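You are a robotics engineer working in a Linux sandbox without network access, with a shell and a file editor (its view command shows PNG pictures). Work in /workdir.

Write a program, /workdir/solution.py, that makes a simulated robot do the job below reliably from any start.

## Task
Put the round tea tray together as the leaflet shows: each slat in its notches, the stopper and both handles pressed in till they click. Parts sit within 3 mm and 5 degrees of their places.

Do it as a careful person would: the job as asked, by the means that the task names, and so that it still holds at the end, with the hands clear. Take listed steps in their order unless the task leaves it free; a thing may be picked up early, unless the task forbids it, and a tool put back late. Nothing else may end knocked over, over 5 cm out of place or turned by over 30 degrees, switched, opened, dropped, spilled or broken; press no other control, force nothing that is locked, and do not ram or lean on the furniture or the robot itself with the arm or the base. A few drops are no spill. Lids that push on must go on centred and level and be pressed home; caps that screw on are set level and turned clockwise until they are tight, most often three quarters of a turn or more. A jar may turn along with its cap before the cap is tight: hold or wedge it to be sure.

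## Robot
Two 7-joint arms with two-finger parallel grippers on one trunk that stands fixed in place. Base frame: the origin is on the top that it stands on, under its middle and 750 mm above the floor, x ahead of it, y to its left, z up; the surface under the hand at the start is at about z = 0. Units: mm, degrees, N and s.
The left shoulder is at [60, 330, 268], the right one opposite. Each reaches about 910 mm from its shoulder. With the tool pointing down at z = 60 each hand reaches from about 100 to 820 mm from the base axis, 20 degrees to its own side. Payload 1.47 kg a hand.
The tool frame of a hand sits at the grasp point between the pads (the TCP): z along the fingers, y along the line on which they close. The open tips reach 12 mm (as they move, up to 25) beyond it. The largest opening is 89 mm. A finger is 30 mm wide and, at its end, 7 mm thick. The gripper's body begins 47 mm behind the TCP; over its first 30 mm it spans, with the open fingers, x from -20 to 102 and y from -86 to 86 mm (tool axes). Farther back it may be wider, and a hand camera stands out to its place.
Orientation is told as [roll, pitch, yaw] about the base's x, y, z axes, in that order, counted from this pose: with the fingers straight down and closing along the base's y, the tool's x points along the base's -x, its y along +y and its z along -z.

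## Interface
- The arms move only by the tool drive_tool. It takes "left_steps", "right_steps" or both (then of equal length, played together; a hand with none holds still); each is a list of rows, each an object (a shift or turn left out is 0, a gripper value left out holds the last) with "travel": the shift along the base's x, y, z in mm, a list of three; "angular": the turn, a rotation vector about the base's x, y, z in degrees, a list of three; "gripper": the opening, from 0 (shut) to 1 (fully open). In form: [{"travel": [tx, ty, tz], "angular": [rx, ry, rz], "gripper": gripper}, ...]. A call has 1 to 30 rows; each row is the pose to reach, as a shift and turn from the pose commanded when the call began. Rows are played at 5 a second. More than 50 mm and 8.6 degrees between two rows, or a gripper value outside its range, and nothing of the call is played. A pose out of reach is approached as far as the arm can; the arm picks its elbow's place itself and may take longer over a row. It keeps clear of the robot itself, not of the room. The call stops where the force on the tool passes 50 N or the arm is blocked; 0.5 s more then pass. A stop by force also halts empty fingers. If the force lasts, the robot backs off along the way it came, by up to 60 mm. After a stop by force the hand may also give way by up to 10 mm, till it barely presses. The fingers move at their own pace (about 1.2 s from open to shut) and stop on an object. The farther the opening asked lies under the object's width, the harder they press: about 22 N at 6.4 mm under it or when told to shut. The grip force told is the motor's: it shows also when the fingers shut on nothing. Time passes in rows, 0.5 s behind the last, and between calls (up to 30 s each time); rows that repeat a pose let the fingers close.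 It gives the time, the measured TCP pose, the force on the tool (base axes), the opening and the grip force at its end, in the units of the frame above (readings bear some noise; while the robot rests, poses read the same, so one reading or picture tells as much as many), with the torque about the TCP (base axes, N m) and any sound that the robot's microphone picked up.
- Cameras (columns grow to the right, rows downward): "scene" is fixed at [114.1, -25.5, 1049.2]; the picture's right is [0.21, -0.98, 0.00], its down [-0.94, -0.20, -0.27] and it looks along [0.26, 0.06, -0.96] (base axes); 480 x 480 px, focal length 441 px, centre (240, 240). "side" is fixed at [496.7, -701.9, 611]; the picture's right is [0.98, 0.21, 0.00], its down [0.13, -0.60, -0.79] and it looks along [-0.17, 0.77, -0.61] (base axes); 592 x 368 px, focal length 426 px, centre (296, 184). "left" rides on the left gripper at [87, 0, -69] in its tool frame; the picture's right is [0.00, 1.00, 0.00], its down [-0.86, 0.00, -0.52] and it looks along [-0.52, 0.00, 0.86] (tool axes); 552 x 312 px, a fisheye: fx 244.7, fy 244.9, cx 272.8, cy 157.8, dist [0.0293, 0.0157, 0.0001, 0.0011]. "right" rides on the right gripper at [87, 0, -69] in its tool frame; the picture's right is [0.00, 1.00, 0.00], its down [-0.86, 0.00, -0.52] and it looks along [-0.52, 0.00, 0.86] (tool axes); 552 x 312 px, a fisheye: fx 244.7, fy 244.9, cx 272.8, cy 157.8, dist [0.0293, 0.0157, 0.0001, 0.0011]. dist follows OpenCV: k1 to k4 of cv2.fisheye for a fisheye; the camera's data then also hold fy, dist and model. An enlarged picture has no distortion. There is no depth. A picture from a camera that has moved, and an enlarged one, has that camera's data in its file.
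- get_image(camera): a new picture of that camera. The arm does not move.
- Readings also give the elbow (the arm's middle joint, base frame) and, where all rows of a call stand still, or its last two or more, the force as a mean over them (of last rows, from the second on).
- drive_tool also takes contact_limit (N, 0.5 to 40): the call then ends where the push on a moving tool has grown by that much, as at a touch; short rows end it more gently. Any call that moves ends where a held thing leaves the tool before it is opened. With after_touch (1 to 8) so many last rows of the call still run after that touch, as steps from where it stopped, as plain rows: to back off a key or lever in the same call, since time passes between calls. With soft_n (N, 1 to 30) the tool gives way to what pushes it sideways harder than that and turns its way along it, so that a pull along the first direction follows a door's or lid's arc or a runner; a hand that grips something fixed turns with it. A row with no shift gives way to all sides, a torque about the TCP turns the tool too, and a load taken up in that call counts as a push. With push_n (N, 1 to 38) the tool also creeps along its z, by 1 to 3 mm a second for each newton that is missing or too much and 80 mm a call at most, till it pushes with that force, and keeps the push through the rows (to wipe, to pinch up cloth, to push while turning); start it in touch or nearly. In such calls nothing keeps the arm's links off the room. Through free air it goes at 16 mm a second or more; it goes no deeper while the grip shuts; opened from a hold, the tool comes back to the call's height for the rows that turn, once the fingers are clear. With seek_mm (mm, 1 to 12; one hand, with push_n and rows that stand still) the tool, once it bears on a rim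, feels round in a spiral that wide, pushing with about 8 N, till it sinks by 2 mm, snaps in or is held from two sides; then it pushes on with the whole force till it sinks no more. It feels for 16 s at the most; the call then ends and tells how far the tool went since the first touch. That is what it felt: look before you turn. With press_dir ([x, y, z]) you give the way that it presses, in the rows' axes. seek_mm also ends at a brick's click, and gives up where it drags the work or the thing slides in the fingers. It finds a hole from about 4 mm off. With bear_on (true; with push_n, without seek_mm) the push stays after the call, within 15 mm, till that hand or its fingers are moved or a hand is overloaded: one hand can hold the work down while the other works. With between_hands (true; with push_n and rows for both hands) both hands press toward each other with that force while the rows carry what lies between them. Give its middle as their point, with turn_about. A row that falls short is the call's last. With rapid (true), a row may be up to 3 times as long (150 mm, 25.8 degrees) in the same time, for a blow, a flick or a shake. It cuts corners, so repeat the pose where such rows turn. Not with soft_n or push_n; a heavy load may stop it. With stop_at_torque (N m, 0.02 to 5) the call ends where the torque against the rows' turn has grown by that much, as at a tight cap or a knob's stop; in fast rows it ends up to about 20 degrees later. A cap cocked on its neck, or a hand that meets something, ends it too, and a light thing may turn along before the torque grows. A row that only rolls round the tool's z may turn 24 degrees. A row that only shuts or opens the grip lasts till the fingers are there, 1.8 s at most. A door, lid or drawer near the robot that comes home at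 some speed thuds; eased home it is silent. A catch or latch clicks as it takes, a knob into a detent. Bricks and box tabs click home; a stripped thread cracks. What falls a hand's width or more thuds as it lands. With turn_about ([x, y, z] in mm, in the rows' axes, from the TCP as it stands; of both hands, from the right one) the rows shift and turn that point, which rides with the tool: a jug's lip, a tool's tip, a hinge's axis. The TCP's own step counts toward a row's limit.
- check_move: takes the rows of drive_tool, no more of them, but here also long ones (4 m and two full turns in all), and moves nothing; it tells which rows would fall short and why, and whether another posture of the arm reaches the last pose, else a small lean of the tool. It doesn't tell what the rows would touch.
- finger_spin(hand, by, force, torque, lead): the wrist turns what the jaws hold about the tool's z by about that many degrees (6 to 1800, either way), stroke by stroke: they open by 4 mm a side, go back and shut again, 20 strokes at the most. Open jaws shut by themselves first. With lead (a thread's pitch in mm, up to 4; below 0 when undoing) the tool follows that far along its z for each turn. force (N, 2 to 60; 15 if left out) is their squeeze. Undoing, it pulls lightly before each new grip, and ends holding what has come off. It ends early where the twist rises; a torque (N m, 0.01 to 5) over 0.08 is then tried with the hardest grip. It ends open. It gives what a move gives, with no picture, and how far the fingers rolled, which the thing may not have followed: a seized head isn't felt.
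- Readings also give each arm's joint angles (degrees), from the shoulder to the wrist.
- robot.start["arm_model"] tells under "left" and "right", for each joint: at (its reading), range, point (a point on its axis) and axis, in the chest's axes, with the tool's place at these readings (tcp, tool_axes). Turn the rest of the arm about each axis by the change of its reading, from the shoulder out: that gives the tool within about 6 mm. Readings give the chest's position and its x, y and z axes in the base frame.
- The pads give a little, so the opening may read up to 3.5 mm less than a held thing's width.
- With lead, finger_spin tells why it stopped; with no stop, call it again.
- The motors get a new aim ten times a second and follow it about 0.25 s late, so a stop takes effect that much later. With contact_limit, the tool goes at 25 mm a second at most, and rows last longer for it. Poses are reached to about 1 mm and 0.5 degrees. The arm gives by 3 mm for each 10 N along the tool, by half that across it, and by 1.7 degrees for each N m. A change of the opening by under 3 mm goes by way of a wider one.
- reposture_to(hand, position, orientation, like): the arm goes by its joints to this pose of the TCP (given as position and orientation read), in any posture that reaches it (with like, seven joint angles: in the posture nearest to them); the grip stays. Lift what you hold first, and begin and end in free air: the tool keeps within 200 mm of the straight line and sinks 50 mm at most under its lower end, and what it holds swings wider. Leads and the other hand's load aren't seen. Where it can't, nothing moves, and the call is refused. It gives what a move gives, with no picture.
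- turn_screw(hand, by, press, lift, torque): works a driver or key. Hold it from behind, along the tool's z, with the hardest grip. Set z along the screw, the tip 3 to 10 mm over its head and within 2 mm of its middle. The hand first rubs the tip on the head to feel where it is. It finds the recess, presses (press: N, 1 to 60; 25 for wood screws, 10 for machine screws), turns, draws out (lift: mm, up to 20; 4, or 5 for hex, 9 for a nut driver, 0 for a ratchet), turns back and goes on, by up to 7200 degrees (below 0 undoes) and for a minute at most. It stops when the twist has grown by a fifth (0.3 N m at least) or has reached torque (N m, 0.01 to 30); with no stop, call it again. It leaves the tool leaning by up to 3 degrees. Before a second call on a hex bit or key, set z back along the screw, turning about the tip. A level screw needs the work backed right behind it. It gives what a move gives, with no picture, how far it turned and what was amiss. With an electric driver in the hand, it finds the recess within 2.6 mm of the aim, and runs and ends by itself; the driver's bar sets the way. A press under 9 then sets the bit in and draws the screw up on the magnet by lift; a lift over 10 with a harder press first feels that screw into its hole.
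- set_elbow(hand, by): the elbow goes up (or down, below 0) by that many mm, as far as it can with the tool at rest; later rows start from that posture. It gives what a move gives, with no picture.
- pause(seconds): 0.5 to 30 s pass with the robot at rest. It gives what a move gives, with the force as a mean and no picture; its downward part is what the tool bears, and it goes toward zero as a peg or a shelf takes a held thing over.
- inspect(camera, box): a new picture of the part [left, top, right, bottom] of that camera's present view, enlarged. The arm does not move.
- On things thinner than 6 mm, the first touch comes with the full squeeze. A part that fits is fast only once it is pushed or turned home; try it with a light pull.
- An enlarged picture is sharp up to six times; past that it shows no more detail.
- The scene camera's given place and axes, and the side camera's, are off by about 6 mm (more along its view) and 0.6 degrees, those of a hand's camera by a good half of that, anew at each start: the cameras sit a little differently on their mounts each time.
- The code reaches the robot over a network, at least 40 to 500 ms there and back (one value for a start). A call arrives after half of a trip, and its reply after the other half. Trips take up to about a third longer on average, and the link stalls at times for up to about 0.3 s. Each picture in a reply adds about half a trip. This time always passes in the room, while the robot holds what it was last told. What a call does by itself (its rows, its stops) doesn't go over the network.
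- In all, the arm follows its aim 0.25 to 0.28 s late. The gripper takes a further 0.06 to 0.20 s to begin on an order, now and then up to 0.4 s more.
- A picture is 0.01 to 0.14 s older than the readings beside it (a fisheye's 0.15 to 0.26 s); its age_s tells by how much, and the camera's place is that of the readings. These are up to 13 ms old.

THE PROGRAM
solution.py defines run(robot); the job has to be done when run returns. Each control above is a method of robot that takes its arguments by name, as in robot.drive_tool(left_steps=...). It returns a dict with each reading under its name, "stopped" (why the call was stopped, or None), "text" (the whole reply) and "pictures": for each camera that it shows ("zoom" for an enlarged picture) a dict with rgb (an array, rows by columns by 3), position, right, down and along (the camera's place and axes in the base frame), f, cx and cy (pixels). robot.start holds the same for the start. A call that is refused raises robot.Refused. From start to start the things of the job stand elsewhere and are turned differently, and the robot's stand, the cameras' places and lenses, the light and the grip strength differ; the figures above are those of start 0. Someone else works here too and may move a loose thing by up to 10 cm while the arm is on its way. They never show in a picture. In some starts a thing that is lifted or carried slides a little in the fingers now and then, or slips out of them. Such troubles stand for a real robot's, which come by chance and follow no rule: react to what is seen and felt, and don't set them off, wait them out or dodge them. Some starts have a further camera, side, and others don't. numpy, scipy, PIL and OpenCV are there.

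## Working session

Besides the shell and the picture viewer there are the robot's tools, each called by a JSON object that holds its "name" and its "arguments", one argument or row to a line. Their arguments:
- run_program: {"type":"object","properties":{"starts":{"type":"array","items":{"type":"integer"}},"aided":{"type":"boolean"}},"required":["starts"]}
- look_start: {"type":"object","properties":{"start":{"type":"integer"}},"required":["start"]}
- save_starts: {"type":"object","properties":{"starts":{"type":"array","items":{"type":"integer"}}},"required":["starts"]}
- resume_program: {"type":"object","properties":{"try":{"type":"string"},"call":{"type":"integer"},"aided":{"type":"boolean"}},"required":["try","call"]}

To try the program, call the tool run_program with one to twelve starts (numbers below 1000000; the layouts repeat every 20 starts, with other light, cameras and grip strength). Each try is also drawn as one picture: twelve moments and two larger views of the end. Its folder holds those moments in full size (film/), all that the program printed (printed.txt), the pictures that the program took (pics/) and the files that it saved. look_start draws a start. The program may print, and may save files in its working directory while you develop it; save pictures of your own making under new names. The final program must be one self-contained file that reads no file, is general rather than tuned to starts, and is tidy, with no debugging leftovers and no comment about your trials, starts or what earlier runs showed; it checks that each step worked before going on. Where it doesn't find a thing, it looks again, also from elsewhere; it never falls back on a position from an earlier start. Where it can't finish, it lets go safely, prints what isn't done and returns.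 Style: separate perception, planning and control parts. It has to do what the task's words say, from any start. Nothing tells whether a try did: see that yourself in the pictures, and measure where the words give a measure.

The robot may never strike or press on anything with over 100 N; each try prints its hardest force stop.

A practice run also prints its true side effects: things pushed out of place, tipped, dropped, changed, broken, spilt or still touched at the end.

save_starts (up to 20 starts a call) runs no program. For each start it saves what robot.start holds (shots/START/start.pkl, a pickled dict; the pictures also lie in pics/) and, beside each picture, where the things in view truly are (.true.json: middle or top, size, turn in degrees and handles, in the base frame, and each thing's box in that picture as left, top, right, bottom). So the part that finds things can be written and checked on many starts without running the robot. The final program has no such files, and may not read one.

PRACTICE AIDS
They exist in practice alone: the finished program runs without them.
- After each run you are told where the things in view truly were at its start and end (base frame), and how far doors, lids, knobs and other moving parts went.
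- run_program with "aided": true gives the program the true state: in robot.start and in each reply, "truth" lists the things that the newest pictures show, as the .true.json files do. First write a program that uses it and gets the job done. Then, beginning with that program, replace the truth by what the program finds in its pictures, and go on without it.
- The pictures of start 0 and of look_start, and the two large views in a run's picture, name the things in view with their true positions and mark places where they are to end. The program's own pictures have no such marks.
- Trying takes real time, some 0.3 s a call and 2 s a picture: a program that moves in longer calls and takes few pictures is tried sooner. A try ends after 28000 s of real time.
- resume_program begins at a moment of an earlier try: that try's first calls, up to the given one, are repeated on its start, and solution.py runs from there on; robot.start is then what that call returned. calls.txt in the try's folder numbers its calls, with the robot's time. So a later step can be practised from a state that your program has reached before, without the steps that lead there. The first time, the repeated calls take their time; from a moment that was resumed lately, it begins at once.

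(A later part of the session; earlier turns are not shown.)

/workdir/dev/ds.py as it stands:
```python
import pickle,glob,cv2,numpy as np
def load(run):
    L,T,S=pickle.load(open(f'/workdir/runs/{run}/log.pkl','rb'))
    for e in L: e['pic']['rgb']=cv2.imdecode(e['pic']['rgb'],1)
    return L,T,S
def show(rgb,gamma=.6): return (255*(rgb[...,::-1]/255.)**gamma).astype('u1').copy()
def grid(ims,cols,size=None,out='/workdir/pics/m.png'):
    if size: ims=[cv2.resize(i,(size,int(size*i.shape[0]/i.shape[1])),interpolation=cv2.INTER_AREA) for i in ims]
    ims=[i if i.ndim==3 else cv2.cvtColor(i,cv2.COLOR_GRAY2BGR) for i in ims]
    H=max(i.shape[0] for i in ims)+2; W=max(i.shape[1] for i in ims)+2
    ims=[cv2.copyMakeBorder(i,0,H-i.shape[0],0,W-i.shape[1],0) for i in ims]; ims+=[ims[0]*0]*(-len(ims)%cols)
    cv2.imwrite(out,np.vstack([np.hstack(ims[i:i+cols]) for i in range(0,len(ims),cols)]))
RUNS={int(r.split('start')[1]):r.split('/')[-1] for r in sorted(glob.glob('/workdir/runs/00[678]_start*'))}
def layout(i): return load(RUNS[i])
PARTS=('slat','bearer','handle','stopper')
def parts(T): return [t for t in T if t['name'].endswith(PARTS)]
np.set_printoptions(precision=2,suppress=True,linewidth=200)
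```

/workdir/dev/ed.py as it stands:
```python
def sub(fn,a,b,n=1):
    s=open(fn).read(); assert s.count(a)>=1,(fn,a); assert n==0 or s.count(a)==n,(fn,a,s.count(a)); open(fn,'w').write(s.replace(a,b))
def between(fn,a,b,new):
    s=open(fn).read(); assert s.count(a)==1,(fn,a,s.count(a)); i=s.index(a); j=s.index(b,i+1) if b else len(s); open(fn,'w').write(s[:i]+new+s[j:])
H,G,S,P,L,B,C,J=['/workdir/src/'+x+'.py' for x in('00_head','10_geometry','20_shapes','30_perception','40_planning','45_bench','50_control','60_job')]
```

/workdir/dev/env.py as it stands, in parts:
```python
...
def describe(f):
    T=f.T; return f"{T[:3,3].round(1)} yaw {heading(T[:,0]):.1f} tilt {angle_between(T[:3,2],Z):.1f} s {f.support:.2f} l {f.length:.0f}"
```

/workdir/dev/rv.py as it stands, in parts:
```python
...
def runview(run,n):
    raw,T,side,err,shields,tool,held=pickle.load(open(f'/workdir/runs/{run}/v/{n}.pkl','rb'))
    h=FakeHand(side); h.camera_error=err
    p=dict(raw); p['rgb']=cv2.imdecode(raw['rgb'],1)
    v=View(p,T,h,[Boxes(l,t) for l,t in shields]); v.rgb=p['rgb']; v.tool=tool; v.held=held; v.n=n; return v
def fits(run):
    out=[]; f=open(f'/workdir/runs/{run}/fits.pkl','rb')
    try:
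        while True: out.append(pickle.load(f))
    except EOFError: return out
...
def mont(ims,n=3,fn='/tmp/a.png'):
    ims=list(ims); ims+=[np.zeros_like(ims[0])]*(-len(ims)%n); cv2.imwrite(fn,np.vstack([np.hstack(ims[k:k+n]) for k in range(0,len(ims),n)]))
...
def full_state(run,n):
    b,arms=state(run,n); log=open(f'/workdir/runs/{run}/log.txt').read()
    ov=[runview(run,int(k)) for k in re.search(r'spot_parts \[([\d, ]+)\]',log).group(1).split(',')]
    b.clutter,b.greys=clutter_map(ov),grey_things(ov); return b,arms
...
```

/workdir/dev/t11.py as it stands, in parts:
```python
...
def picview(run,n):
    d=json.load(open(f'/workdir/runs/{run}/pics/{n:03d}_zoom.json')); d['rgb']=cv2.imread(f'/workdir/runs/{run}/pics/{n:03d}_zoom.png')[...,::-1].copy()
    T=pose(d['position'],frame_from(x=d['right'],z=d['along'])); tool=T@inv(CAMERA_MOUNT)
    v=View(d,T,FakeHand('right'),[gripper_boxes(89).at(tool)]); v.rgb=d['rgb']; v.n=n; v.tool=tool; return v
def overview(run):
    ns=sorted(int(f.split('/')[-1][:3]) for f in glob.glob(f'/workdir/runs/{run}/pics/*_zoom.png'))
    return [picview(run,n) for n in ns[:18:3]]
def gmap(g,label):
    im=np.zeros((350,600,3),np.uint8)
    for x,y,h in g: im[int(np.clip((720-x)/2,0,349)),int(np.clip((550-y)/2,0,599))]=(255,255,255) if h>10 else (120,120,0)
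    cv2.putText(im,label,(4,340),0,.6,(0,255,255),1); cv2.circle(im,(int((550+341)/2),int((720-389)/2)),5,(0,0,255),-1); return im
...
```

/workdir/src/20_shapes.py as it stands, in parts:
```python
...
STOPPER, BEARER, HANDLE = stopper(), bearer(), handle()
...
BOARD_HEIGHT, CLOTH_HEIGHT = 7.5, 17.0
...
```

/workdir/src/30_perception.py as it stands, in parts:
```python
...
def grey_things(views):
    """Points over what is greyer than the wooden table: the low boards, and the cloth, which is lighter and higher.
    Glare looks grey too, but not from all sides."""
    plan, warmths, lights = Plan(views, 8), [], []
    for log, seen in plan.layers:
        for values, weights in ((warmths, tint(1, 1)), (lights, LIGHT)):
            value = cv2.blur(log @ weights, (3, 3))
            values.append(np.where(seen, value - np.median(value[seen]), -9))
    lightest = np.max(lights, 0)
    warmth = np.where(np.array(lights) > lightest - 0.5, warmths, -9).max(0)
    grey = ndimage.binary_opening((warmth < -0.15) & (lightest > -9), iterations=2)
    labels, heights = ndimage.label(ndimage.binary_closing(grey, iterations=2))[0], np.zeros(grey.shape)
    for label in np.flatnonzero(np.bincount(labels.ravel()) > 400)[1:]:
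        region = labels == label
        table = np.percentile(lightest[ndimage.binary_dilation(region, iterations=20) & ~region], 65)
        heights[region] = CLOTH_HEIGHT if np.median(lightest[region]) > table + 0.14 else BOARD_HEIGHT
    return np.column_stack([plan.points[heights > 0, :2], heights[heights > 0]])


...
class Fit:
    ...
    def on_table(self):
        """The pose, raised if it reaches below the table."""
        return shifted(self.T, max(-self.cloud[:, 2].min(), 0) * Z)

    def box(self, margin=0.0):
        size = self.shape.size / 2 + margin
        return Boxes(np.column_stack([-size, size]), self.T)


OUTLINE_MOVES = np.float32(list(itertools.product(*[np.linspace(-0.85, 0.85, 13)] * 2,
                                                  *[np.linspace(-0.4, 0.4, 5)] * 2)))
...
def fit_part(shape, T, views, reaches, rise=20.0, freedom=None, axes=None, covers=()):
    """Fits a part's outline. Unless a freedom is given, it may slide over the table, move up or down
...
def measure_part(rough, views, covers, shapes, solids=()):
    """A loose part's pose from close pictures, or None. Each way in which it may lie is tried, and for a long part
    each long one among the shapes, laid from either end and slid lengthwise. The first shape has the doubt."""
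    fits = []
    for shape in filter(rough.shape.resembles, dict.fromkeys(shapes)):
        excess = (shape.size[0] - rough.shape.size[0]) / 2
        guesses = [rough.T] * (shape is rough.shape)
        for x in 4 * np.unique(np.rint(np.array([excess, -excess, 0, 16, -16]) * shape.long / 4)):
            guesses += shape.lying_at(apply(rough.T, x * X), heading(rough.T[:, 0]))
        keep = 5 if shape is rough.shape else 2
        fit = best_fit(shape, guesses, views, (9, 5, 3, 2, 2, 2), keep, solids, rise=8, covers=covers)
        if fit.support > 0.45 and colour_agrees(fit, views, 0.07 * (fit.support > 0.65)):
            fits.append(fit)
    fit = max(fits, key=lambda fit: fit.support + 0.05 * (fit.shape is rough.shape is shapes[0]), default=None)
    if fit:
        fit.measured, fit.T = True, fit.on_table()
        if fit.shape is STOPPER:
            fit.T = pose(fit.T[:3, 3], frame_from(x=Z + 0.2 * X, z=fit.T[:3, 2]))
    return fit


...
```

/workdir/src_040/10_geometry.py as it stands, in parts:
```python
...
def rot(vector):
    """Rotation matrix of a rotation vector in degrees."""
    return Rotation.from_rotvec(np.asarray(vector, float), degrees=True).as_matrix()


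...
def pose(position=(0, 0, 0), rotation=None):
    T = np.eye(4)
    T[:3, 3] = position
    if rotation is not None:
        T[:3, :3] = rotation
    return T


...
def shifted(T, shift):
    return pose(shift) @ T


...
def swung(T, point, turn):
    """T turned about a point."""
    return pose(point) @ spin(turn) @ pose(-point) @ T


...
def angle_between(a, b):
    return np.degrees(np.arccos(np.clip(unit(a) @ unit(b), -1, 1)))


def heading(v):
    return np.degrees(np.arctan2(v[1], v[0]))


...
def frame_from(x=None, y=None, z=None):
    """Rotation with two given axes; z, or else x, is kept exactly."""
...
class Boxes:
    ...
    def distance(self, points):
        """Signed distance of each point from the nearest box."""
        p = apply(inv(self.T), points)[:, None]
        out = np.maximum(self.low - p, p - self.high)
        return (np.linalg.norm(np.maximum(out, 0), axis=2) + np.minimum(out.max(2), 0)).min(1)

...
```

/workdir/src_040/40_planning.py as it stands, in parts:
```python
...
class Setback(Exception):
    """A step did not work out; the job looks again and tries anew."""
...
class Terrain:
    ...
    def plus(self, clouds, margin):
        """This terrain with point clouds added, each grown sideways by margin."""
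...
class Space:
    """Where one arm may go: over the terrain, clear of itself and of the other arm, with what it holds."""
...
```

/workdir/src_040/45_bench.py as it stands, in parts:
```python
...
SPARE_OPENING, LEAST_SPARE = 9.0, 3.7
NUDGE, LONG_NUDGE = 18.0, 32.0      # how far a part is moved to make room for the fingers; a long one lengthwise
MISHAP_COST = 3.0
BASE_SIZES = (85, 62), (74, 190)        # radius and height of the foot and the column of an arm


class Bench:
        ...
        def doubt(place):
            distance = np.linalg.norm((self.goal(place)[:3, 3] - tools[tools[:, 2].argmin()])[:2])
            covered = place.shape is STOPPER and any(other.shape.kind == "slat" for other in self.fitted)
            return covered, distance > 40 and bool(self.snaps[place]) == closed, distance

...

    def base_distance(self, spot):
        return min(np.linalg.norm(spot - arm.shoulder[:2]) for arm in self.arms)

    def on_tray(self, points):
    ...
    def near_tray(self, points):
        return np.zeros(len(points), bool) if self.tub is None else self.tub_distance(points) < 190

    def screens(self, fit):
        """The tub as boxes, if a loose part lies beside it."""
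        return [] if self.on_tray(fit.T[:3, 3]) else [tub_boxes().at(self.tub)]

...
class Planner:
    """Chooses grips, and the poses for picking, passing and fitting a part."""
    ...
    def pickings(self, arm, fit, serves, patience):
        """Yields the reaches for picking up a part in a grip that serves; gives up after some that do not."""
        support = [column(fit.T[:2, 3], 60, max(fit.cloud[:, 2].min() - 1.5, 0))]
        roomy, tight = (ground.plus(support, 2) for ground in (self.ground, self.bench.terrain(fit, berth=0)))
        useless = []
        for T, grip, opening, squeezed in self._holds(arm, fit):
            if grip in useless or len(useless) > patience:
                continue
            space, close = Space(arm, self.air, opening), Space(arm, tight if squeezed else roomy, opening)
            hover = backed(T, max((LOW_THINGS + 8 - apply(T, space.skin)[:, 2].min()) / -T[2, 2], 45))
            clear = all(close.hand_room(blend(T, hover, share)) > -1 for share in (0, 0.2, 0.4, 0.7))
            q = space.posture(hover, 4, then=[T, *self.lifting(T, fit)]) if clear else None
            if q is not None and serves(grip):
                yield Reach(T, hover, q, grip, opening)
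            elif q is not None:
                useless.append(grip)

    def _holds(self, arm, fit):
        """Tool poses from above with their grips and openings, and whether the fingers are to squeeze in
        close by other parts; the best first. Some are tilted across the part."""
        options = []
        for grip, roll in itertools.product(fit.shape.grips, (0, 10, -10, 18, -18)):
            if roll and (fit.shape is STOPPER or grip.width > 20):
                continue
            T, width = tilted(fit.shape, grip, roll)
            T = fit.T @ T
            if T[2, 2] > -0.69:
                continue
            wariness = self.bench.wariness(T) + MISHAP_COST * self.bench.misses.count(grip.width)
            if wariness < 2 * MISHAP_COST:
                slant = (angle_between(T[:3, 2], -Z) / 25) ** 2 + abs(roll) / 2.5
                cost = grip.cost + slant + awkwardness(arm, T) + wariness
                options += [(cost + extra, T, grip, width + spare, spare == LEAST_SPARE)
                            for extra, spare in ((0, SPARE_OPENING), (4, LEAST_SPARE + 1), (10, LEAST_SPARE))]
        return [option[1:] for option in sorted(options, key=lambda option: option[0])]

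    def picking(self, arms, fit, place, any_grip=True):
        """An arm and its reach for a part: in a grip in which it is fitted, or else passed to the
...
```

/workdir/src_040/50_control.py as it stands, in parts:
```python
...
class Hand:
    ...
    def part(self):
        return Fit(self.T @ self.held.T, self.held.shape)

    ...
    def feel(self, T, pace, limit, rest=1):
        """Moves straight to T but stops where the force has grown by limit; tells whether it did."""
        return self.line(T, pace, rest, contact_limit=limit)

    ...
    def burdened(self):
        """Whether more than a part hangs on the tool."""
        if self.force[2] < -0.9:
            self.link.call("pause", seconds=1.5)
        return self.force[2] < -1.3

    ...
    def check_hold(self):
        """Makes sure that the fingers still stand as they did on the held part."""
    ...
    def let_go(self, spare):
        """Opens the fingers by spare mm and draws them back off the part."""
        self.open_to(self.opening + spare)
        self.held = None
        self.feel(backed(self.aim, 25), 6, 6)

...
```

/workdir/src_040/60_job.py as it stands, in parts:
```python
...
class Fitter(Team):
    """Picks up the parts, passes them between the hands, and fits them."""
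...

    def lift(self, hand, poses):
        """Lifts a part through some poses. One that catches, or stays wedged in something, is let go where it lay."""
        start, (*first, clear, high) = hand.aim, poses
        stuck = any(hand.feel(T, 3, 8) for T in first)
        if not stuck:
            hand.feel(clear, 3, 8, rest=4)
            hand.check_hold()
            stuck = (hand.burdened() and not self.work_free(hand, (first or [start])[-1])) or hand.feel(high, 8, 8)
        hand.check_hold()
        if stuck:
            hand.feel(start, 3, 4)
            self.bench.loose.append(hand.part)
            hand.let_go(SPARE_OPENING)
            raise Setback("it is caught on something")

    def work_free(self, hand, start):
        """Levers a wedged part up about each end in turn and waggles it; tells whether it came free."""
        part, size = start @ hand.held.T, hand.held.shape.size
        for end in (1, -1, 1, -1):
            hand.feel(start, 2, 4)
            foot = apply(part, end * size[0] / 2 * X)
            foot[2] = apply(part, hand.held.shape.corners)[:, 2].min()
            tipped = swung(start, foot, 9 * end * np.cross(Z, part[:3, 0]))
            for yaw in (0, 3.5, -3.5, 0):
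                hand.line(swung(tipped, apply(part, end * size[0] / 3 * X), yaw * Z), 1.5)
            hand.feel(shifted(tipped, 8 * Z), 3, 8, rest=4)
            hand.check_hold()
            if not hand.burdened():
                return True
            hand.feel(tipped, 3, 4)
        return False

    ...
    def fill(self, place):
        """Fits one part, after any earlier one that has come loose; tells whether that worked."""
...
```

```bash
cd /workdir/dev; python - <<'E'
from ed import *
sub(B,"MISHAP_COST = 3.0\n","MISHAP_COST = 3.0\nCLOTH_BERTH = 15        # the fingers keep this far off the cloth if they can, lest they pinch a raised edge\n")
sub(B,"""    def screens(self, fit):
""","""    def cloth_beside(self, fit):
        \"\"\"Points over the cloth where it is near a part; the tub and the arms' bases may look like it.\"\"\"
        near = self.greys[(self.greys[:, 2] > BOARD_HEIGHT) & (fit.box().distance(self.greys) < 30)]
        return near[(self.base_distance(near[:, :2]) > 130) & ~self.near_tray(near)]

    def screens(self, fit):
""")
sub(B,"""    def base_distance(self, spot):
        return min(np.linalg.norm(spot - arm.shoulder[:2]) for arm in self.arms)
""","""    def base_distance(self, spots):
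        return np.min([np.linalg.norm(spots - arm.shoulder[:2], axis=-1) for arm in self.arms], 0)
""")
sub(B,"""        useless = []
        for T, grip, opening, squeezed in self._holds(arm, fit):
""","""        grounds = {"wide": roomy.plus([self.bench.cloth_beside(fit)], CLOTH_BERTH), "roomy": roomy, "tight": tight}
        useless = []
        for T, grip, opening, berth in self._holds(arm, fit):
""")
sub(B,"Space(arm, tight if squeezed else roomy, opening)","Space(arm, grounds[berth], opening)")
sub(B,"""        \"\"\"Tool poses from above with their grips and openings, and whether the fingers are to squeeze in
        close by other parts; the best first. Some are tilted across the part.\"\"\"""","""        \"\"\"Tool poses from above with their grips, their openings and the berth that the fingers give
        to other things; the best first. Some are tilted across the part.\"\"\"""")
sub(B,"""                options += [(cost + extra, T, grip, width + spare, spare == LEAST_SPARE)
                            for extra, spare in ((0, SPARE_OPENING), (4, LEAST_SPARE + 1), (10, LEAST_SPARE))]
""","""                options += [(cost + extra, T, grip, width + spare, berth) for extra, spare, berth in APPROACHES]
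""")
sub(B,"BASE_SIZES =","""# Ways of bringing the fingers round a part: added cost, spare opening, and berth.
APPROACHES = ((0, SPARE_OPENING, "wide"), (4, LEAST_SPARE + 1, "wide"),
              (6, SPARE_OPENING, "roomy"), (10, LEAST_SPARE, "tight"))
BASE_SIZES =""")
between(J,"    def lift(self, hand, poses):","    def work_free(",'''    def lift(self, hand, poses):
        """Lifts a part through some poses. One that catches, or stays wedged in something, is let go where it lay;
        so is one that slips beside the cloth, as the fingers may have hold of that too."""
        start, part, (*first, clear, high) = hand.aim, hand.part, poses
        try:
            stuck = any(hand.feel(T, 3, 8) for T in first)
            if not stuck:
                hand.feel(clear, 3, 8, rest=4)
                hand.check_hold()
                wedged = hand.burdened() and not self.work_free(hand, (first or [start])[-1])
                stuck = wedged or hand.feel(high, 8, 8)
            hand.check_hold()
        except (Dropped, Misheld):
            stuck = len(self.bench.cloth_beside(part)) > 0
            if not stuck:
                raise
        if stuck:
            if hand.held:
                hand.feel(start, 3, 4)
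            self.bench.loose.append(part)
            hand.let_go(SPARE_OPENING)
            raise Setback("it could not be lifted clear")

''')
E
cat > t12.py <<'E'
from rv import *
import glob,sys,env
def states(run): return sorted(int(re.search(r'state_(\d+)',f)[1]) for f in glob.glob(f'/workdir/runs/{run}/state_*'))
runs=[f.split('/')[-1] for f in sorted(glob.glob('/workdir/runs/03[45789]_*'))][int(sys.argv[1])::2]
NEW=env.APPROACHES; OLD=((0,9,'roomy'),(4,4.7,'roomy'),(10,3.7,'tight'))
for r in runs:
    b,arms=full_state(r,states(r)[0]); out=[]
    for f in b.loose:
        if f.shape is STOPPER: f.T=next(x[3] for x in fits(r) if x[0]=='measure_part' and x[2]=='stopper')
        if len(b.cloth_beside(f)):
            place=next(p for p in b.places if p.shape is f.shape); A=sorted(arms,key=lambda a:np.linalg.norm(a.shoulder-f.T[:3,3])); res=[]
            for env.APPROACHES in (OLD,NEW):
                Pl=Planner(b,f); arm,reach=Pl.picking(A,f,place)
                res.append((reach.grip.width,round(angle_between(reach.T[:3,2],-Z)),round(reach.opening-reach.grip.width),round(heading(reach.T[:,0]))) if reach else 'nudge')
            out.append(f"{f.shape.name} {res if res[0]!=res[1] else 'same'}")
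    if out: print(r,*out,flush=True)
E
(timeout 300 python t12.py 0 > /tmp/t0.txt 2>&1 &); timeout 300 python t12.py 1 > /tmp/t1.txt 2>&1; sleep 5; cat /tmp/t0.txt /tmp/t1.txt | sort
cat > t13.py <<'E'
from rv import *
from t11 import *
import env,glob
from collections import Counter
def states(run): return sorted(int(re.search(r'state_(\d+)',f)[1]) for f in glob.glob(f'/workdir/runs/{run}/state_*'))
r='039_start828'; b,arms=full_state(r,states(r)[0]); f=next(f for f in b.loose if f.shape is STOPPER); T0=next(x[3] for x in fits(r) if x[0]=='measure_part' and x[2]=='stopper')
b.greys=grey_things(overview('040_start848'))
NEW=env.APPROACHES; OLD=((0,9,'roomy'),(4,4.7,'roomy'),(10,3.7,'tight')); rng=np.random.default_rng(0); C=Counter()
for k in range(24):
    T=swung(shifted(T0,np.r_[rng.normal(0,1.2,2),0]),T0[:3,3],np.r_[rng.normal(0,3+(k%2)*8,2),0]); f.T=pose(T[:3,3],frame_from(x=Z+0.2*X,z=T[:3,2])); f.T=f.on_table(); res=[]
    for env.APPROACHES in (OLD,NEW):
        arm,reach=Planner(b,f).picking(arms,f,b.places[0]); res.append(reach and reach.grip.width)
    C[k%2,tuple(res)]+=1
print(C)
E
timeout 280 python t13.py
```

```text
034_start725 stopper same handle same
034_start728 stopper same
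034_start729 handle same
034_start731 stopper same handle same
034_start732 longest dark slat same long pale slat same bearer same short dark slat same
034_start733 handle same
034_start737 handle [(50, 11, 9, -56), (53, 20, 9, -57)]
035_start742 handle same
035_start745 stopper same handle same
035_start756 stopper same handle same
035_start759 handle same
037_start785 stopper same handle same
037_start788 stopper same
037_start791 stopper same handle same
037_start793 handle same
037_start797 handle [(50, 22, 9, -56), (53, 22, 9, -56)]
038_start803 bearer same stopper [(14, 36, 9, -87), (14, 36, 5, 155)]
038_start807 handle same
038_start811 stopper same handle same
038_start813 handle same
038_start816 stopper same handle same
038_start819 handle same
039_start827 handle same
Counter({(0, (9, 9)): 10, (1, (19, 19)): 6, (1, (9, 9)): 3, (1, (19, 9)): 2, (0, (19, 19)): 2, (1, (9, 19)): 1})
```

```bash
cd /workdir/dev; python - <<'E'
from ed import *
sub(P,"""    if fit:
        fit.measured, fit.T = True, fit.on_table()
""","""    if fit and fit.shape is STOPPER and fit.T[2, 2] < -0.88:
        plumb = fit_part(STOPPER, pose(fit.T[:3, 3], rot(180 * X)), views, (4, 3, 2, 2), freedom=SLIDING, covers=covers)
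        fit = plumb if plumb.support > fit.support - 0.15 else fit
    if fit:
        fit.measured, fit.T = True, fit.on_table()
""")
sub(P,"""each long one among the shapes, laid from either end and slid lengthwise. The first shape has the doubt.\"\"\"""",
"""each long one among the shapes, laid from either end and slid lengthwise. The first shape has the doubt.
    A stopper on its head most likely stands plumb.\"\"\"""")
sub(P,"""OUTLINE_MOVES = ""","""STANDING = (20, 20, 4, 0.05, 0.05, 0.05)      # the freedom of a part that keeps its attitude, in mm and degrees
OUTLINE_MOVES = """)
sub(P,"freedom=SLIDING, covers=covers)\n","freedom=STANDING, covers=covers)\n")
sub(P,"""        plumb = fit_part(STOPPER, pose(fit.T[:3, 3], rot(180 * X)), views, (4, 3, 2, 2), freedom=STANDING, covers=covers)
""","""        guess = pose(fit.T[:3, 3], rot(180 * X))
        plumb = fit_part(STOPPER, guess, views, (4, 3, 2, 2), freedom=STANDING, covers=covers)
""")
E
cat > t14.py <<'E'
from rv import *
from t11 import *
import env,glob
def states(run): return sorted(int(re.search(r'state_(\d+)',f)[1]) for f in glob.glob(f'/workdir/runs/{run}/state_*'))
for f in sorted(glob.glob('/workdir/runs/03[45789]_*')):
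    r=f.split('/')[-1]
    for name,vs,sh,T in fits(r):
        if name=='measure_part' and sh=='stopper' and T[2,2]<-0.7:
            V=[runview(r,n) for n in vs]; a=fit_part(STOPPER,T,V,(2,2),rise=8); n=measure_part(Fit(T,STOPPER),V,[],[STOPPER])
            print(r,T[:3,3].round(1),'tilt %.0f s %.2f'%(angle_between(T[:3,2],-Z),a.support),'->',describe(n))
for vs in ((80,83),(90,92)):
    V=[picview('040_start848',n) for n in vs]; print(describe(measure_part(Fit(pose((389,-341,11),rot(180*X)),STOPPER),V,[],[STOPPER])))
ims=[]
for r in ('034_start732','038_start803'):
    b,arms=full_state(r,states(r)[0]); ims.append(gmap(b.greys,r))
mont(ims,2)
E
python t14.py
```

```text
034_start725 [ 323.2 -280.3   11.4] tilt 2 s 0.92 -> [ 323.2 -280.3   11.4] yaw 0.0 tilt 180.0 s 0.89 l 65
034_start728 [ 389.8 -340.2   11.5] tilt 1 s 0.84 -> [ 389.8 -340.2   11.5] yaw 0.0 tilt 180.0 s 0.83 l 65
035_start745 [ 322.9 -280.3   11.2] tilt 2 s 0.94 -> [ 322.9 -280.4   11.1] yaw 0.0 tilt 180.0 s 0.90 l 65
037_start785 [ 323.5 -280.6   11.3] tilt 3 s 0.88 -> [ 323.5 -280.6   11. ] yaw 0.0 tilt 180.0 s 0.85 l 65
037_start788 [ 389.2 -340.8   11.5] tilt 1 s 0.75 -> [ 389.2 -340.8   11.5] yaw 0.0 tilt 180.0 s 0.74 l 65
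038_start805 [ 322.8 -280.8   11.3] tilt 3 s 0.86 -> [ 322.7 -280.8   11. ] yaw -0.0 tilt 180.0 s 0.83 l 64
039_start828 [ 389.4 -341.1   11.2] tilt 2 s 0.73 -> [ 389.4 -341.1   11. ] yaw 0.0 tilt 180.0 s 0.71 l 65
[ 388.3 -341.8   11. ] yaw 0.0 tilt 180.0 s 0.71 l 65
[ 388.2 -341.7   11. ] yaw 0.0 tilt 180.0 s 0.73 l 65
```

View /tmp/a.png

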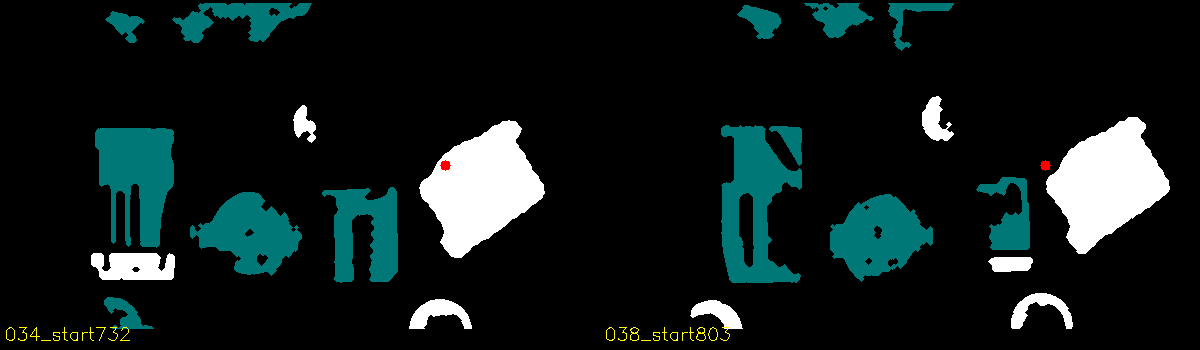

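```bash
cd /workdir/dev; python - <<'E'
from ed import *
sub(P,"""        heights[region] = CLOTH_HEIGHT if np.median(lightest[region]) > table + 0.14 else BOARD_HEIGHT
""","""        cloth = region.sum() > 3000 and np.median(lightest[region]) > table + 0.14
        heights[region] = CLOTH_HEIGHT if cloth else BOARD_HEIGHT
""")
sub(B,"""the tub and the arms' bases may look like it.""","""the tub may look like it.""")
sub(B,"near[(self.base_distance(near[:, :2]) > 130) & ~self.near_tray(near)]","near[~self.near_tray(near)]")
sub(B,"""    def base_distance(self, spots):
        return np.min([np.linalg.norm(spots - arm.shoulder[:2], axis=-1) for arm in self.arms], 0)
""","""    def base_distance(self, spot):
        return min(np.linalg.norm(spot - arm.shoulder[:2]) for arm in self.arms)
""")
E
cat hooks.py > force1.py; cat >> force1.py <<'E'
Fitter.assemble=lambda self,places,limit:(self.fill(places[0]),False)[1]
_picking=Planner.picking; _first=[1]
def _p(self,arms,fit,place,any_grip=True):
    if _first:
        _first.pop(); g=self.bench.greys; self.bench.greys=g*(1,1,0.3); self.bench.misses=[9,9]
        r=_picking(Planner(self.bench,fit),arms,fit,place); self.bench.greys=g; self.bench.misses=[]; return r
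    return _picking(self,arms,fit,place,any_grip)
Planner.picking=_p
E
cd ..; cat b.sh; ./b.sh dev/force1.py
```

```text
#!/bin/bash
cd /workdir; ./build.sh src/00_head.py src/10_geometry.py src/20_shapes.py src/30_perception.py src/40_planning.py src/45_bench.py src/50_control.py src/60_job.py "$@"
2701 solution.py
```

{"name": "run_program", "arguments": {
  "starts": [908,928,948],
  "aided": true
}}

```text
start 908: the program ran to its end; ended at 1001 s after 621 calls; force stops 0; side effects: cloth was pushed out of place; picture: runs/041_start908/film.png
truly, at the start (base frame, mm): longest dark slat middle [317.0, 230.0, 20.0], turned 0.0 degrees; long pale slat middle [317.0, 172.0, 20.0], turned 0.0 degrees; long pale slat middle [317.0, 288.0, 20.0], turned 0.0 degrees; short dark slat middle [317.0, 201.0, 20.0], turned 0.0 degrees; short dark slat middle [317.0, 259.0, 20.0], turned 0.0 degrees; short pale slat middle [466.0, 326.0, 7.0], turned 176.0 degrees; short pale slat middle [290.0, 412.0, 17.0], turned 83.0 degrees; notched bearer middle [311.0, -165.0, 20.0], turned 0.0 degrees; notched bearer middle [312.0, -201.0, 20.0], turned 0.0 degrees; brass handle middle [223.0, -242.0, 11.0], turned 36.0 degrees; brass handle middle [501.0, -306.0, 22.0], turned -98.0 degrees; red drain stopper middle [389.0, -341.0, 11.0], turned 6.0 degrees; kettle lid middle [506.0, -172.0, 207.0], turned to 80.0 degrees (shut 0.0, open 80.0); earbud case lid middle [432.0, 446.0, 20.0], turned to -0.0 degrees (shut 0.0, open 100.0); kettle lid button middle [502.0, -195.0, 148.0], slid to -0.0 (shut 0.0, open 3.0); earbud case middle [432.0, 446.0, 7.0], turned -66.0 degrees
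truly, at the end (base frame, mm): longest dark slat middle [317.0, 230.0, 20.0], turned 0.0 degrees; long pale slat middle [317.0, 172.0, 20.0], turned 0.0 degrees; long pale slat middle [317.0, 288.0, 20.0], turned 0.0 degrees; short dark slat middle [317.0, 201.0, 20.0], turned 0.0 degrees; short dark slat middle [317.0, 259.0, 20.0], turned 0.0 degrees; short pale slat middle [466.0, 326.0, 7.0], turned 176.0 degrees; short pale slat middle [290.0, 412.0, 17.0], turned 83.0 degrees; notched bearer middle [311.0, -165.0, 20.0], turned 0.0 degrees; notched bearer middle [312.0, -201.0, 20.0], turned 0.0 degrees; brass handle middle [223.0, -242.0, 11.0], turned 36.0 degrees; brass handle middle [501.0, -306.0, 22.0], turned -98.0 degrees; red drain stopper middle [302.0, 0.0, 15.0], turned -13.0 degrees; kettle lid middle [506.0, -172.0, 207.0], turned to 80.0 degrees (shut 0.0, open 80.0); kettle lid button middle [502.0, -195.0, 148.0], slid to -0.0 (shut 0.0, open 3.0); mobile phone middle [295.0, 417.0, 5.0], turned -108.0 degrees; bearer board middle [312.0, -227.0, 9.0], turned -90.0 degrees
truly, parts that move: kettle lid turns from 0 (shut) to 80 (open) degrees: 80 at the start, 80 to 80 on the way, 80 at the end; earbud case lid turns from 0 (shut) to 100 (open) degrees: -0 at the start, -0 to -0 on the way, -0 at the end; kettle lid button slides from 0 (shut) to 3 (open) mm: -0 at the start, -0 to -0 on the way, -0 at the end; kettle switch turns from 0 (shut) to 14 (open) degrees: 0 at the start, 0 to 0 on the way, 0 at the end
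stopper: the tub could not be measured
stopper: the tub could not be measured
stopper: the tub could not be measured
stopper: a stopper did not click
stopper: the fingers met something on the way down
stopper: the fingers did not close on it as they should
stopper: it lay too close to something to be gripped
stopper: it lay too close to something to be gripped
stopper: it lay too close to something to be gripped
stopper: it lay too close to something to be gripped
stopper: it lay too close to something to be gripped
stopper: the fingers met something on the way down
stopper: it lay too close to something to be gripped
Not fitted: bearer, bearer, longest dark slat, long pale slat, long pale slat, short dark slat, short dark slat, short pale slat, short pale slat, handle, handle
leant: 0 calls 621 real 2338 cpu 69

start 928: the program ran to its end; ended at 172 s after 103 calls; force stops 0; side effects: none; picture: runs/041_start928/film.png
truly, at the start (base frame, mm): longest dark slat middle [317.0, 230.0, 20.0], turned 0.0 degrees; long pale slat middle [317.0, 172.0, 20.0], turned 0.0 degrees; long pale slat middle [317.0, 288.0, 20.0], turned 0.0 degrees; short dark slat middle [317.0, 201.0, 20.0], turned 0.0 degrees; short dark slat middle [317.0, 259.0, 20.0], turned 0.0 degrees; short pale slat middle [466.0, 326.0, 7.0], turned 176.0 degrees; short pale slat middle [290.0, 412.0, 17.0], turned 83.0 degrees; notched bearer middle [311.0, -165.0, 20.0], turned 0.0 degrees; notched bearer middle [312.0, -201.0, 20.0], turned 0.0 degrees; brass handle middle [223.0, -242.0, 11.0], turned 36.0 degrees; brass handle middle [501.0, -306.0, 22.0], turned -98.0 degrees; red drain stopper middle [389.0, -341.0, 11.0], turned 6.0 degrees; kettle lid middle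 [506.0, -172.0, 207.0], turned to 80.0 degrees (shut 0.0, open 80.0); earbud case lid middle [432.0, 446.0, 20.0], turned to -0.0 degrees (shut 0.0, open 100.0); earbud case middle [432.0, 446.0, 7.0], turned -66.0 degrees; kettle lid button middle [502.0, -195.0, 148.0], slid to -0.0 (shut 0.0, open 3.0)
truly, at the end (base frame, mm): longest dark slat middle [317.0, 230.0, 20.0], turned 0.0 degrees; long pale slat middle [317.0, 172.0, 20.0], turned 0.0 degrees; long pale slat middle [317.0, 288.0, 20.0], turned 0.0 degrees; short dark slat middle [317.0, 201.0, 20.0], turned 0.0 degrees; short dark slat middle [317.0, 259.0, 20.0], turned 0.0 degrees; short pale slat middle [466.0, 326.0, 7.0], turned 176.0 degrees; short pale slat middle [290.0, 412.0, 17.0], turned 83.0 degrees; notched bearer middle [311.0, -165.0, 20.0], turned 0.0 degrees; notched bearer middle [312.0, -201.0, 20.0], turned 0.0 degrees; brass handle middle [223.0, -242.0, 11.0], turned 36.0 degrees; brass handle middle [501.0, -306.0, 22.0], turned -98.0 degrees; red drain stopper middle [302.0, 0.0, 15.0], turned 114.0 degrees; kettle lid middle [506.0, -172.0, 207.0], turned to 80.0 degrees (shut 0.0, open 80.0); kettle lid button middle [502.0, -195.0, 148.0], slid to -0.0 (shut 0.0, open 3.0); mobile phone middle [295.0, 417.0, 5.0], turned -108.0 degrees; bearer board middle [312.0, -227.0, 9.0], turned -90.0 degrees
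truly, parts that move: kettle lid turns from 0 (shut) to 80 (open) degrees: 80 at the start, 80 to 80 on the way, 80 at the end; earbud case lid turns from 0 (shut) to 100 (open) degrees: -0 at the start, -0 to -0 on the way, -0 at the end; kettle lid button slides from 0 (shut) to 3 (open) mm: -0 at the start, -0 to -0 on the way, -0 at the end; kettle switch turns from 0 (shut) to 14 (open) degrees: 0 at the start, 0 to 0 on the way, 0 at the end
Not fitted: bearer, bearer, longest dark slat, long pale slat, long pale slat, short dark slat, short dark slat, short pale slat, short pale slat, handle, handle
leant: 0 calls 103 real 349 cpu 15

start 948: the program ran to its end; ended at 452 s after 292 calls; force stops 0; side effects: none; picture: runs/041_start948/film.png
truly, at the start (base frame, mm): longest dark slat middle [317.0, 230.0, 20.0], turned 0.0 degrees; long pale slat middle [317.0, 172.0, 20.0], turned 0.0 degrees; long pale slat middle [317.0, 288.0, 20.0], turned 0.0 degrees; short dark slat middle [317.0, 201.0, 20.0], turned 0.0 degrees; short dark slat middle [317.0, 259.0, 20.0], turned 0.0 degrees; short pale slat middle [466.0, 326.0, 7.0], turned 176.0 degrees; short pale slat middle [290.0, 412.0, 17.0], turned 83.0 degrees; notched bearer middle [311.0, -165.0, 20.0], turned 0.0 degrees; notched bearer middle [312.0, -201.0, 20.0], turned 0.0 degrees; brass handle middle [223.0, -242.0, 11.0], turned 36.0 degrees; brass handle middle [501.0, -306.0, 22.0], turned -98.0 degrees; red drain stopper middle [389.0, -341.0, 11.0], turned 6.0 degrees; kettle lid middle [506.0, -172.0, 207.0], turned to 80.0 degrees (shut 0.0, open 80.0); kettle lid button middle [502.0, -195.0, 148.0], slid to -0.0 (shut 0.0, open 3.0); stoneware cup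 middle [468.0, -13.0, 35.0], turned 111.0 degrees; stoneware cup middle [469.0, 75.0, 35.0], turned 44.0 degrees
truly, at the end (base frame, mm): longest dark slat middle [317.0, 230.0, 20.0], turned 0.0 degrees; long pale slat middle [317.0, 172.0, 20.0], turned 0.0 degrees; long pale slat middle [317.0, 288.0, 20.0], turned 0.0 degrees; short dark slat middle [317.0, 201.0, 20.0], turned 0.0 degrees; short dark slat middle [317.0, 259.0, 20.0], turned 0.0 degrees; short pale slat middle [466.0, 326.0, 7.0], turned 176.0 degrees; short pale slat middle [290.0, 412.0, 17.0], turned 83.0 degrees; notched bearer middle [311.0, -165.0, 20.0], turned 0.0 degrees; notched bearer middle [312.0, -201.0, 20.0], turned 0.0 degrees; brass handle middle [223.0, -242.0, 11.0], turned 36.0 degrees; brass handle middle [501.0, -306.0, 22.0], turned -98.0 degrees; red drain stopper middle [371.0, -337.0, 13.0], turned -31.0 degrees; kettle lid middle [506.0, -172.0, 207.0], turned to 80.0 degrees (shut 0.0, open 80.0); kettle lid button middle [502.0, -195.0, 148.0], slid to -0.0 (shut 0.0, open 3.0); mobile phone middle [295.0, 417.0, 5.0], turned -108.0 degrees; bearer board middle [312.0, -227.0, 9.0], turned -90.0 degrees
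truly, parts that move: kettle lid turns from 0 (shut) to 80 (open) degrees: 80 at the start, 80 to 80 on the way, 80 at the end; kettle lid button slides from 0 (shut) to 3 (open) mm: -0 at the start, -0 to -0 on the way, -0 at the end; earbud case lid turns from 0 (shut) to 100 (open) degrees: -0 at the start, -0 to -0 on the way, -0 at the end; kettle switch turns from 0 (shut) to 14 (open) degrees: 0 at the start, 0 to 0 on the way, 0 at the end
stopper: the fingers did not close on it as they should
stopper: the fingers did not close on it as they should
stopper: it lay too close to something to be gripped
stopper: it was not found
stopper: it was not found
stopper: it was not found
Not fitted: stopper, bearer, bearer, longest dark slat, long pale slat, long pale slat, short dark slat, short dark slat, short pale slat, short pale slat, handle, handle
leant: 0 calls 292 real 820 cpu 82
```

```bash
cd /workdir; ./b.sh; python dev/lint.py; for s in 908 928 948; do echo "--- $s"; grep -a -m1 -A10 "== grasp" runs/041_start$s/log.txt | grep -a "grasp\|drive\|SETBACK" | cut -c1-175; done; echo; grep -a "== grasp\|== slide\|SETBACK\|measure_part\|spot_parts.*stopper\|gripper\|0\.0)  ->" runs/041_start948/log.txt | cut -c1-170 | head -50
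```

```text
2623 solution.py
unused def run
undefined set()
long 0 lines 2623
--- 908
== grasp right T [ 389.1 -340.6   36.8] yaw 0.0 pitch 0.0 roll -180.0 grip (19, 0.0, array([  0. ,   0. , -25.8])) stopper[ 389.1 -340.6   11. ]   [real 196 cpu 14]
 fit in grasp [73] stopper [ 389.4 -340.6   11. ] yaw 4.8 pitch 0.0 roll -179.9 s 0.70 l 66 from [ 389.1 -340.6   11. ] yaw 0.0 pitch 0.0 roll -180.0
 fit in grasp [67, 69, 73] stopper [ 389.1 -340.5   10.7] yaw -4.9 pitch 0.8 roll -179.4 s 0.72 l 65 from [ 389.1 -340.6   11. ] yaw 0.0 pitch 0.0 roll -180.0
  #74 t=113 drive r (5, array([ -0. ,   0. , -37.7]), '') {'contact_limit': 5} -> [389.5, -340.7, 50.6] F [-0.5, -0.6, -0.2] o 28.7 g 0.1  
  #75 t=116 drive r (11, array([  0.,   0., -14.]), '') {'contact_limit': 3} -> [389.2, -341.3, 36.7] F [-0.3, 0.0, 0.4] o 28.7 g 0.0  
  #76 t=118 drive r (2, array([], dtype=float64), 0.0)  -> [389.4, -341.4, 37.4] F [-0.6, -0.4, 1.0] o 18.9 g 27.8  
  #77 t=120 drive r (8, array([0., 0., 9.]), '') {'contact_limit': 8} -> [388.9, -340.1, 46.2] F [-0.1, -0.7, -0.2] o 18.9 g 27.6  
  #78 t=124 drive r (8, array([ 0.,  0., 56.]), '') {'contact_limit': 8} -> [388.2, -339.6, 102.6] F [0.5, -0.1, 0.3] o 18.9 g 27.8  
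--- 928
== grasp right T [ 389.2 -340.9   36.8] yaw -0.0 pitch 0.0 roll 180.0 grip (19, 0.0, array([  0. ,   0. , -25.8])) stopper[ 389.2 -340.9   11. ]   [real 192 cpu 14]
 fit in grasp [71] stopper [ 388.9 -340.6   10.9] yaw 3.2 pitch 0.0 roll -180.0 s 0.81 l 65 from [ 389.2 -340.9   11. ] yaw -0.0 pitch 0.0 roll 180.0
 fit in grasp [65, 67, 71] stopper [ 389.1 -340.7   10.8] yaw 3.0 pitch 0.8 roll 179.7 s 0.78 l 65 from [ 389.2 -340.9   11. ] yaw -0.0 pitch 0.0 roll 180.0
  #72 t=108 drive r (5, array([ -0.1,   0.1, -37.7]), '') {'contact_limit': 5} -> [388.0, -339.9, 49.5] F [-0.4, -0.5, 0.8] o 27.3 g 0.1  
  #73 t=111 drive r (11, array([  0.,  -0., -14.]), '') {'contact_limit': 3} -> [388.6, -339.9, 36.4] F [-0.4, -0.3, -0.5] o 27.3 g 0.0  
  #74 t=113 drive r (2, array([], dtype=float64), 0.0)  -> [388.8, -339.9, 36.6] F [-0.5, -0.1, 0.8] o 18.9 g 28.1  
  #75 t=116 drive r (8, array([0., 0., 9.]), '') {'contact_limit': 8} -> [389.2, -340.6, 45.9] F [-0.1, 0.0, -0.2] o 18.9 g 27.8  
  #76 t=119 drive r (8, array([ 0.,  0., 56.]), '') {'contact_limit': 8} -> [388.3, -340.6, 101.6] F [-0.2, -0.4, 0.1] o 18.9 g 28.0  
--- 948
== grasp right T [ 389.7 -341.3   36.8] yaw 0.0 pitch 0.0 roll -180.0 grip (19, 0.0, array([  0. ,   0. , -25.8])) stopper[ 389.7 -341.3   11. ]   [real 184 cpu 13]
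 fit in grasp [71] stopper [ 389.7 -341.    11.1] yaw 5.5 pitch 0.1 roll -179.9 s 0.82 l 65 from [ 389.7 -341.3   11. ] yaw 0.0 pitch 0.0 roll -180.0
 fit in grasp [65, 67, 71] stopper [ 389.6 -341.1   10.8] yaw -3.8 pitch 1.5 roll -179.2 s 0.80 l 65 from [ 389.7 -341.3   11. ] yaw 0.0 pitch 0.0 roll -180.0
  #72 t=105 drive r (5, array([ -0.1,   0.2, -37.6]), '') {'contact_limit': 5} -> [388.7, -340.5, 50.6] F [-0.7, 0.1, 0.4] o 27.9 g 0.1  
  #73 t=108 drive r (11, array([  0.,   0., -14.]), '') {'contact_limit': 3} -> [389.3, -340.7, 37.6] F [0.6, 0.0, -0.2] o 28.4 g 0.2  
  #74 t=110 drive r (2, array([], dtype=float64), 0.0)  -> [390.7, -341.3, 40.2] F [-0.9, -1.3, 6.0] o 14.6 g 28.0  
   SETBACK grasp Setback the fingers did not close on it as they should
   SETBACK pick Setback the fingers did not close on it as they should
   SETBACK fetch Setback the fingers did not close on it as they should

 spot_parts [5, 11, 17, 24, 30, 36] stopper [ 389.7 -341.7   15.7] yaw -3.1 pitch 2.1 roll -14.4 s 0.83 l 86 4.0s
 fit in measure_part [65, 67] stopper [ 389.7 -341.3   11. ] yaw 0.0 pitch 0.0 roll -180.0 s 0.75 l 64 from [ 389.7 -341.2   11. ] yaw 0.0 pitch 0.0 roll 180.0
 measure_part [65, 67] stopper [ 389.7 -341.3   11. ] yaw 0.0 pitch 0.0 roll -180.0 s 0.75 l 64 0.2s
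== grasp right T [ 389.7 -341.3   36.8] yaw 0.0 pitch 0.0 roll -180.0 grip (19, 0.0, array([  0. ,   0. , -25.8])) stopper[ 389.7 -341.3   11. ]   [real 184 cpu 13]
  #74 t=110 drive r (2, array([], dtype=float64), 0.0)  -> [390.7, -341.3, 40.2] F [-0.9, -1.3, 6.0] o 14.6 g 28.0  
   SETBACK grasp Setback the fingers did not close on it as they should
   SETBACK pick Setback the fingers did not close on it as they should
   SETBACK fetch Setback the fingers did not close on it as they should
 fit in measure_part [79, 81] stopper [ 388.3 -337.8   11.8] yaw 0.0 pitch -0.0 roll -180.0 s 0.41 l 65 from [ 387.5 -337.1   11.6] yaw 0.0 pitch 0.0 roll 180.0
 measure_part [79, 81] stopper [ 387.5 -337.1   12.4] yaw 106.6 pitch 19.1 roll -168.8 s 0.67 l 64 0.2s
== grasp right T [ 396.  -344.8   40.7] yaw -9.5 pitch -18.9 roll -168.3 grip (9, 1.0, array([  0. ,   0. , -30.6])) stopper[ 387.5 -337.1   12.4]   [real 298 cpu 14]
  #89 t=134 drive r (2, array([], dtype=float64), 0.0)  -> [395.8, -344.6, 42.1] F [-0.6, -0.3, -0.1] o 0.0 g 21.2  
   SETBACK grasp Setback the fingers did not close on it as they should
   SETBACK pick Setback the fingers did not close on it as they should
   SETBACK fetch Setback the fingers did not close on it as they should
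 measure_part [94, 96] None 0.2s
 spot_parts [99, 101, 103, 106, 108, 110] stopper [ 374.4 -340.    14.7] yaw -3.2 pitch 7.5 roll 169.3 s 0.79 l 67 4.8s
 measure_part [113, 115] stopper [ 373.1 -339.1   13.9] yaw 142.0 pitch 27.3 roll 7.3 s 0.48 l 67 0.3s
== slide stopper[ 373.1 -339.1   13.9]    [real 389 cpu 22]
== slide stopper[ 373.1 -339.1   13.9]    [real 389 cpu 22]
  #116 t=176 drive r (2, array([], dtype=float64), 0.0)  -> [370.9, -333.6, 99.9] F [-0.5, 0.4, -0.2] o 0.0 g 22.7  
   SETBACK fetch Setback it lay too close to something to be gripped
 measure_part [124, 126] None 0.3s
 spot_parts [129, 131, 133, 136, 138, 140] stopper [ 371.1 -336.2   16.6] yaw -3.0 pitch -7.0 roll -13.5 s 0.72 l 89 5.6s
 measure_part [143, 145] None 0.3s
 spot_parts [147, 149, 151, 154, 156, 158] stopper [ 370.8 -335.8   16.6] yaw -2.7 pitch -6.4 roll -15.5 s 0.72 l 74 5.2s
 measure_part [161, 163] None 0.3s
 spot_parts [165, 167, 169, 172, 174, 176] stopper [ 371.1 -336.4   16.5] yaw 3.3 pitch -9.7 roll -9.5 s 0.67 l 90 4.5s
 measure_part [179, 181] None 0.2s
   SETBACK find_part Lost it was not found
 spot_parts [184, 186, 188, 191, 193, 195] stopper [ 371.1 -336.    16.7] yaw -2.4 pitch -7.0 roll -13.2 s 0.72 l 91 5.2s
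 measure_part [198, 200] None 0.3s
 spot_parts [202, 204, 206, 209, 211, 213] stopper [ 370.4 -335.3   14.6] yaw 7.3 pitch 2.2 roll 164.0 s 0.71 l 74 5.6s
 measure_part [216, 218] None 0.3s
 spot_parts [220, 222, 224, 227, 229, 231] stopper [ 371.  -336.6   16. ] yaw 1.5 pitch -10.9 roll -9.6 s 0.71 l 86 4.1s
 measure_part [234, 236] None 0.3s
   SETBACK find_part Lost it was not found
 spot_parts [239, 241, 243, 246, 248, 250] stopper [ 371.4 -336.2   16.2] yaw -2.2 pitch -7.4 roll -13.2 s 0.75 l 87 6.1s
 measure_part [253, 255] None 0.3s
 spot_parts [257, 259, 261, 264, 266, 268] stopper [ 371.  -335.8   16.8] yaw 6.3 pitch -7.1 roll -15.4 s 0.71 l 71 5.5s
 measure_part [271, 273] None 0.2s
 spot_parts [275, 277, 279, 282, 284, 286] stopper [ 371.  -336.4   16.4] yaw 2.9 pitch -10.8 roll -9.9 s 0.71 l 85 3.9s
 measure_part [289, 291] None 0.3s
   SETBACK find_part Lost it was not found
```

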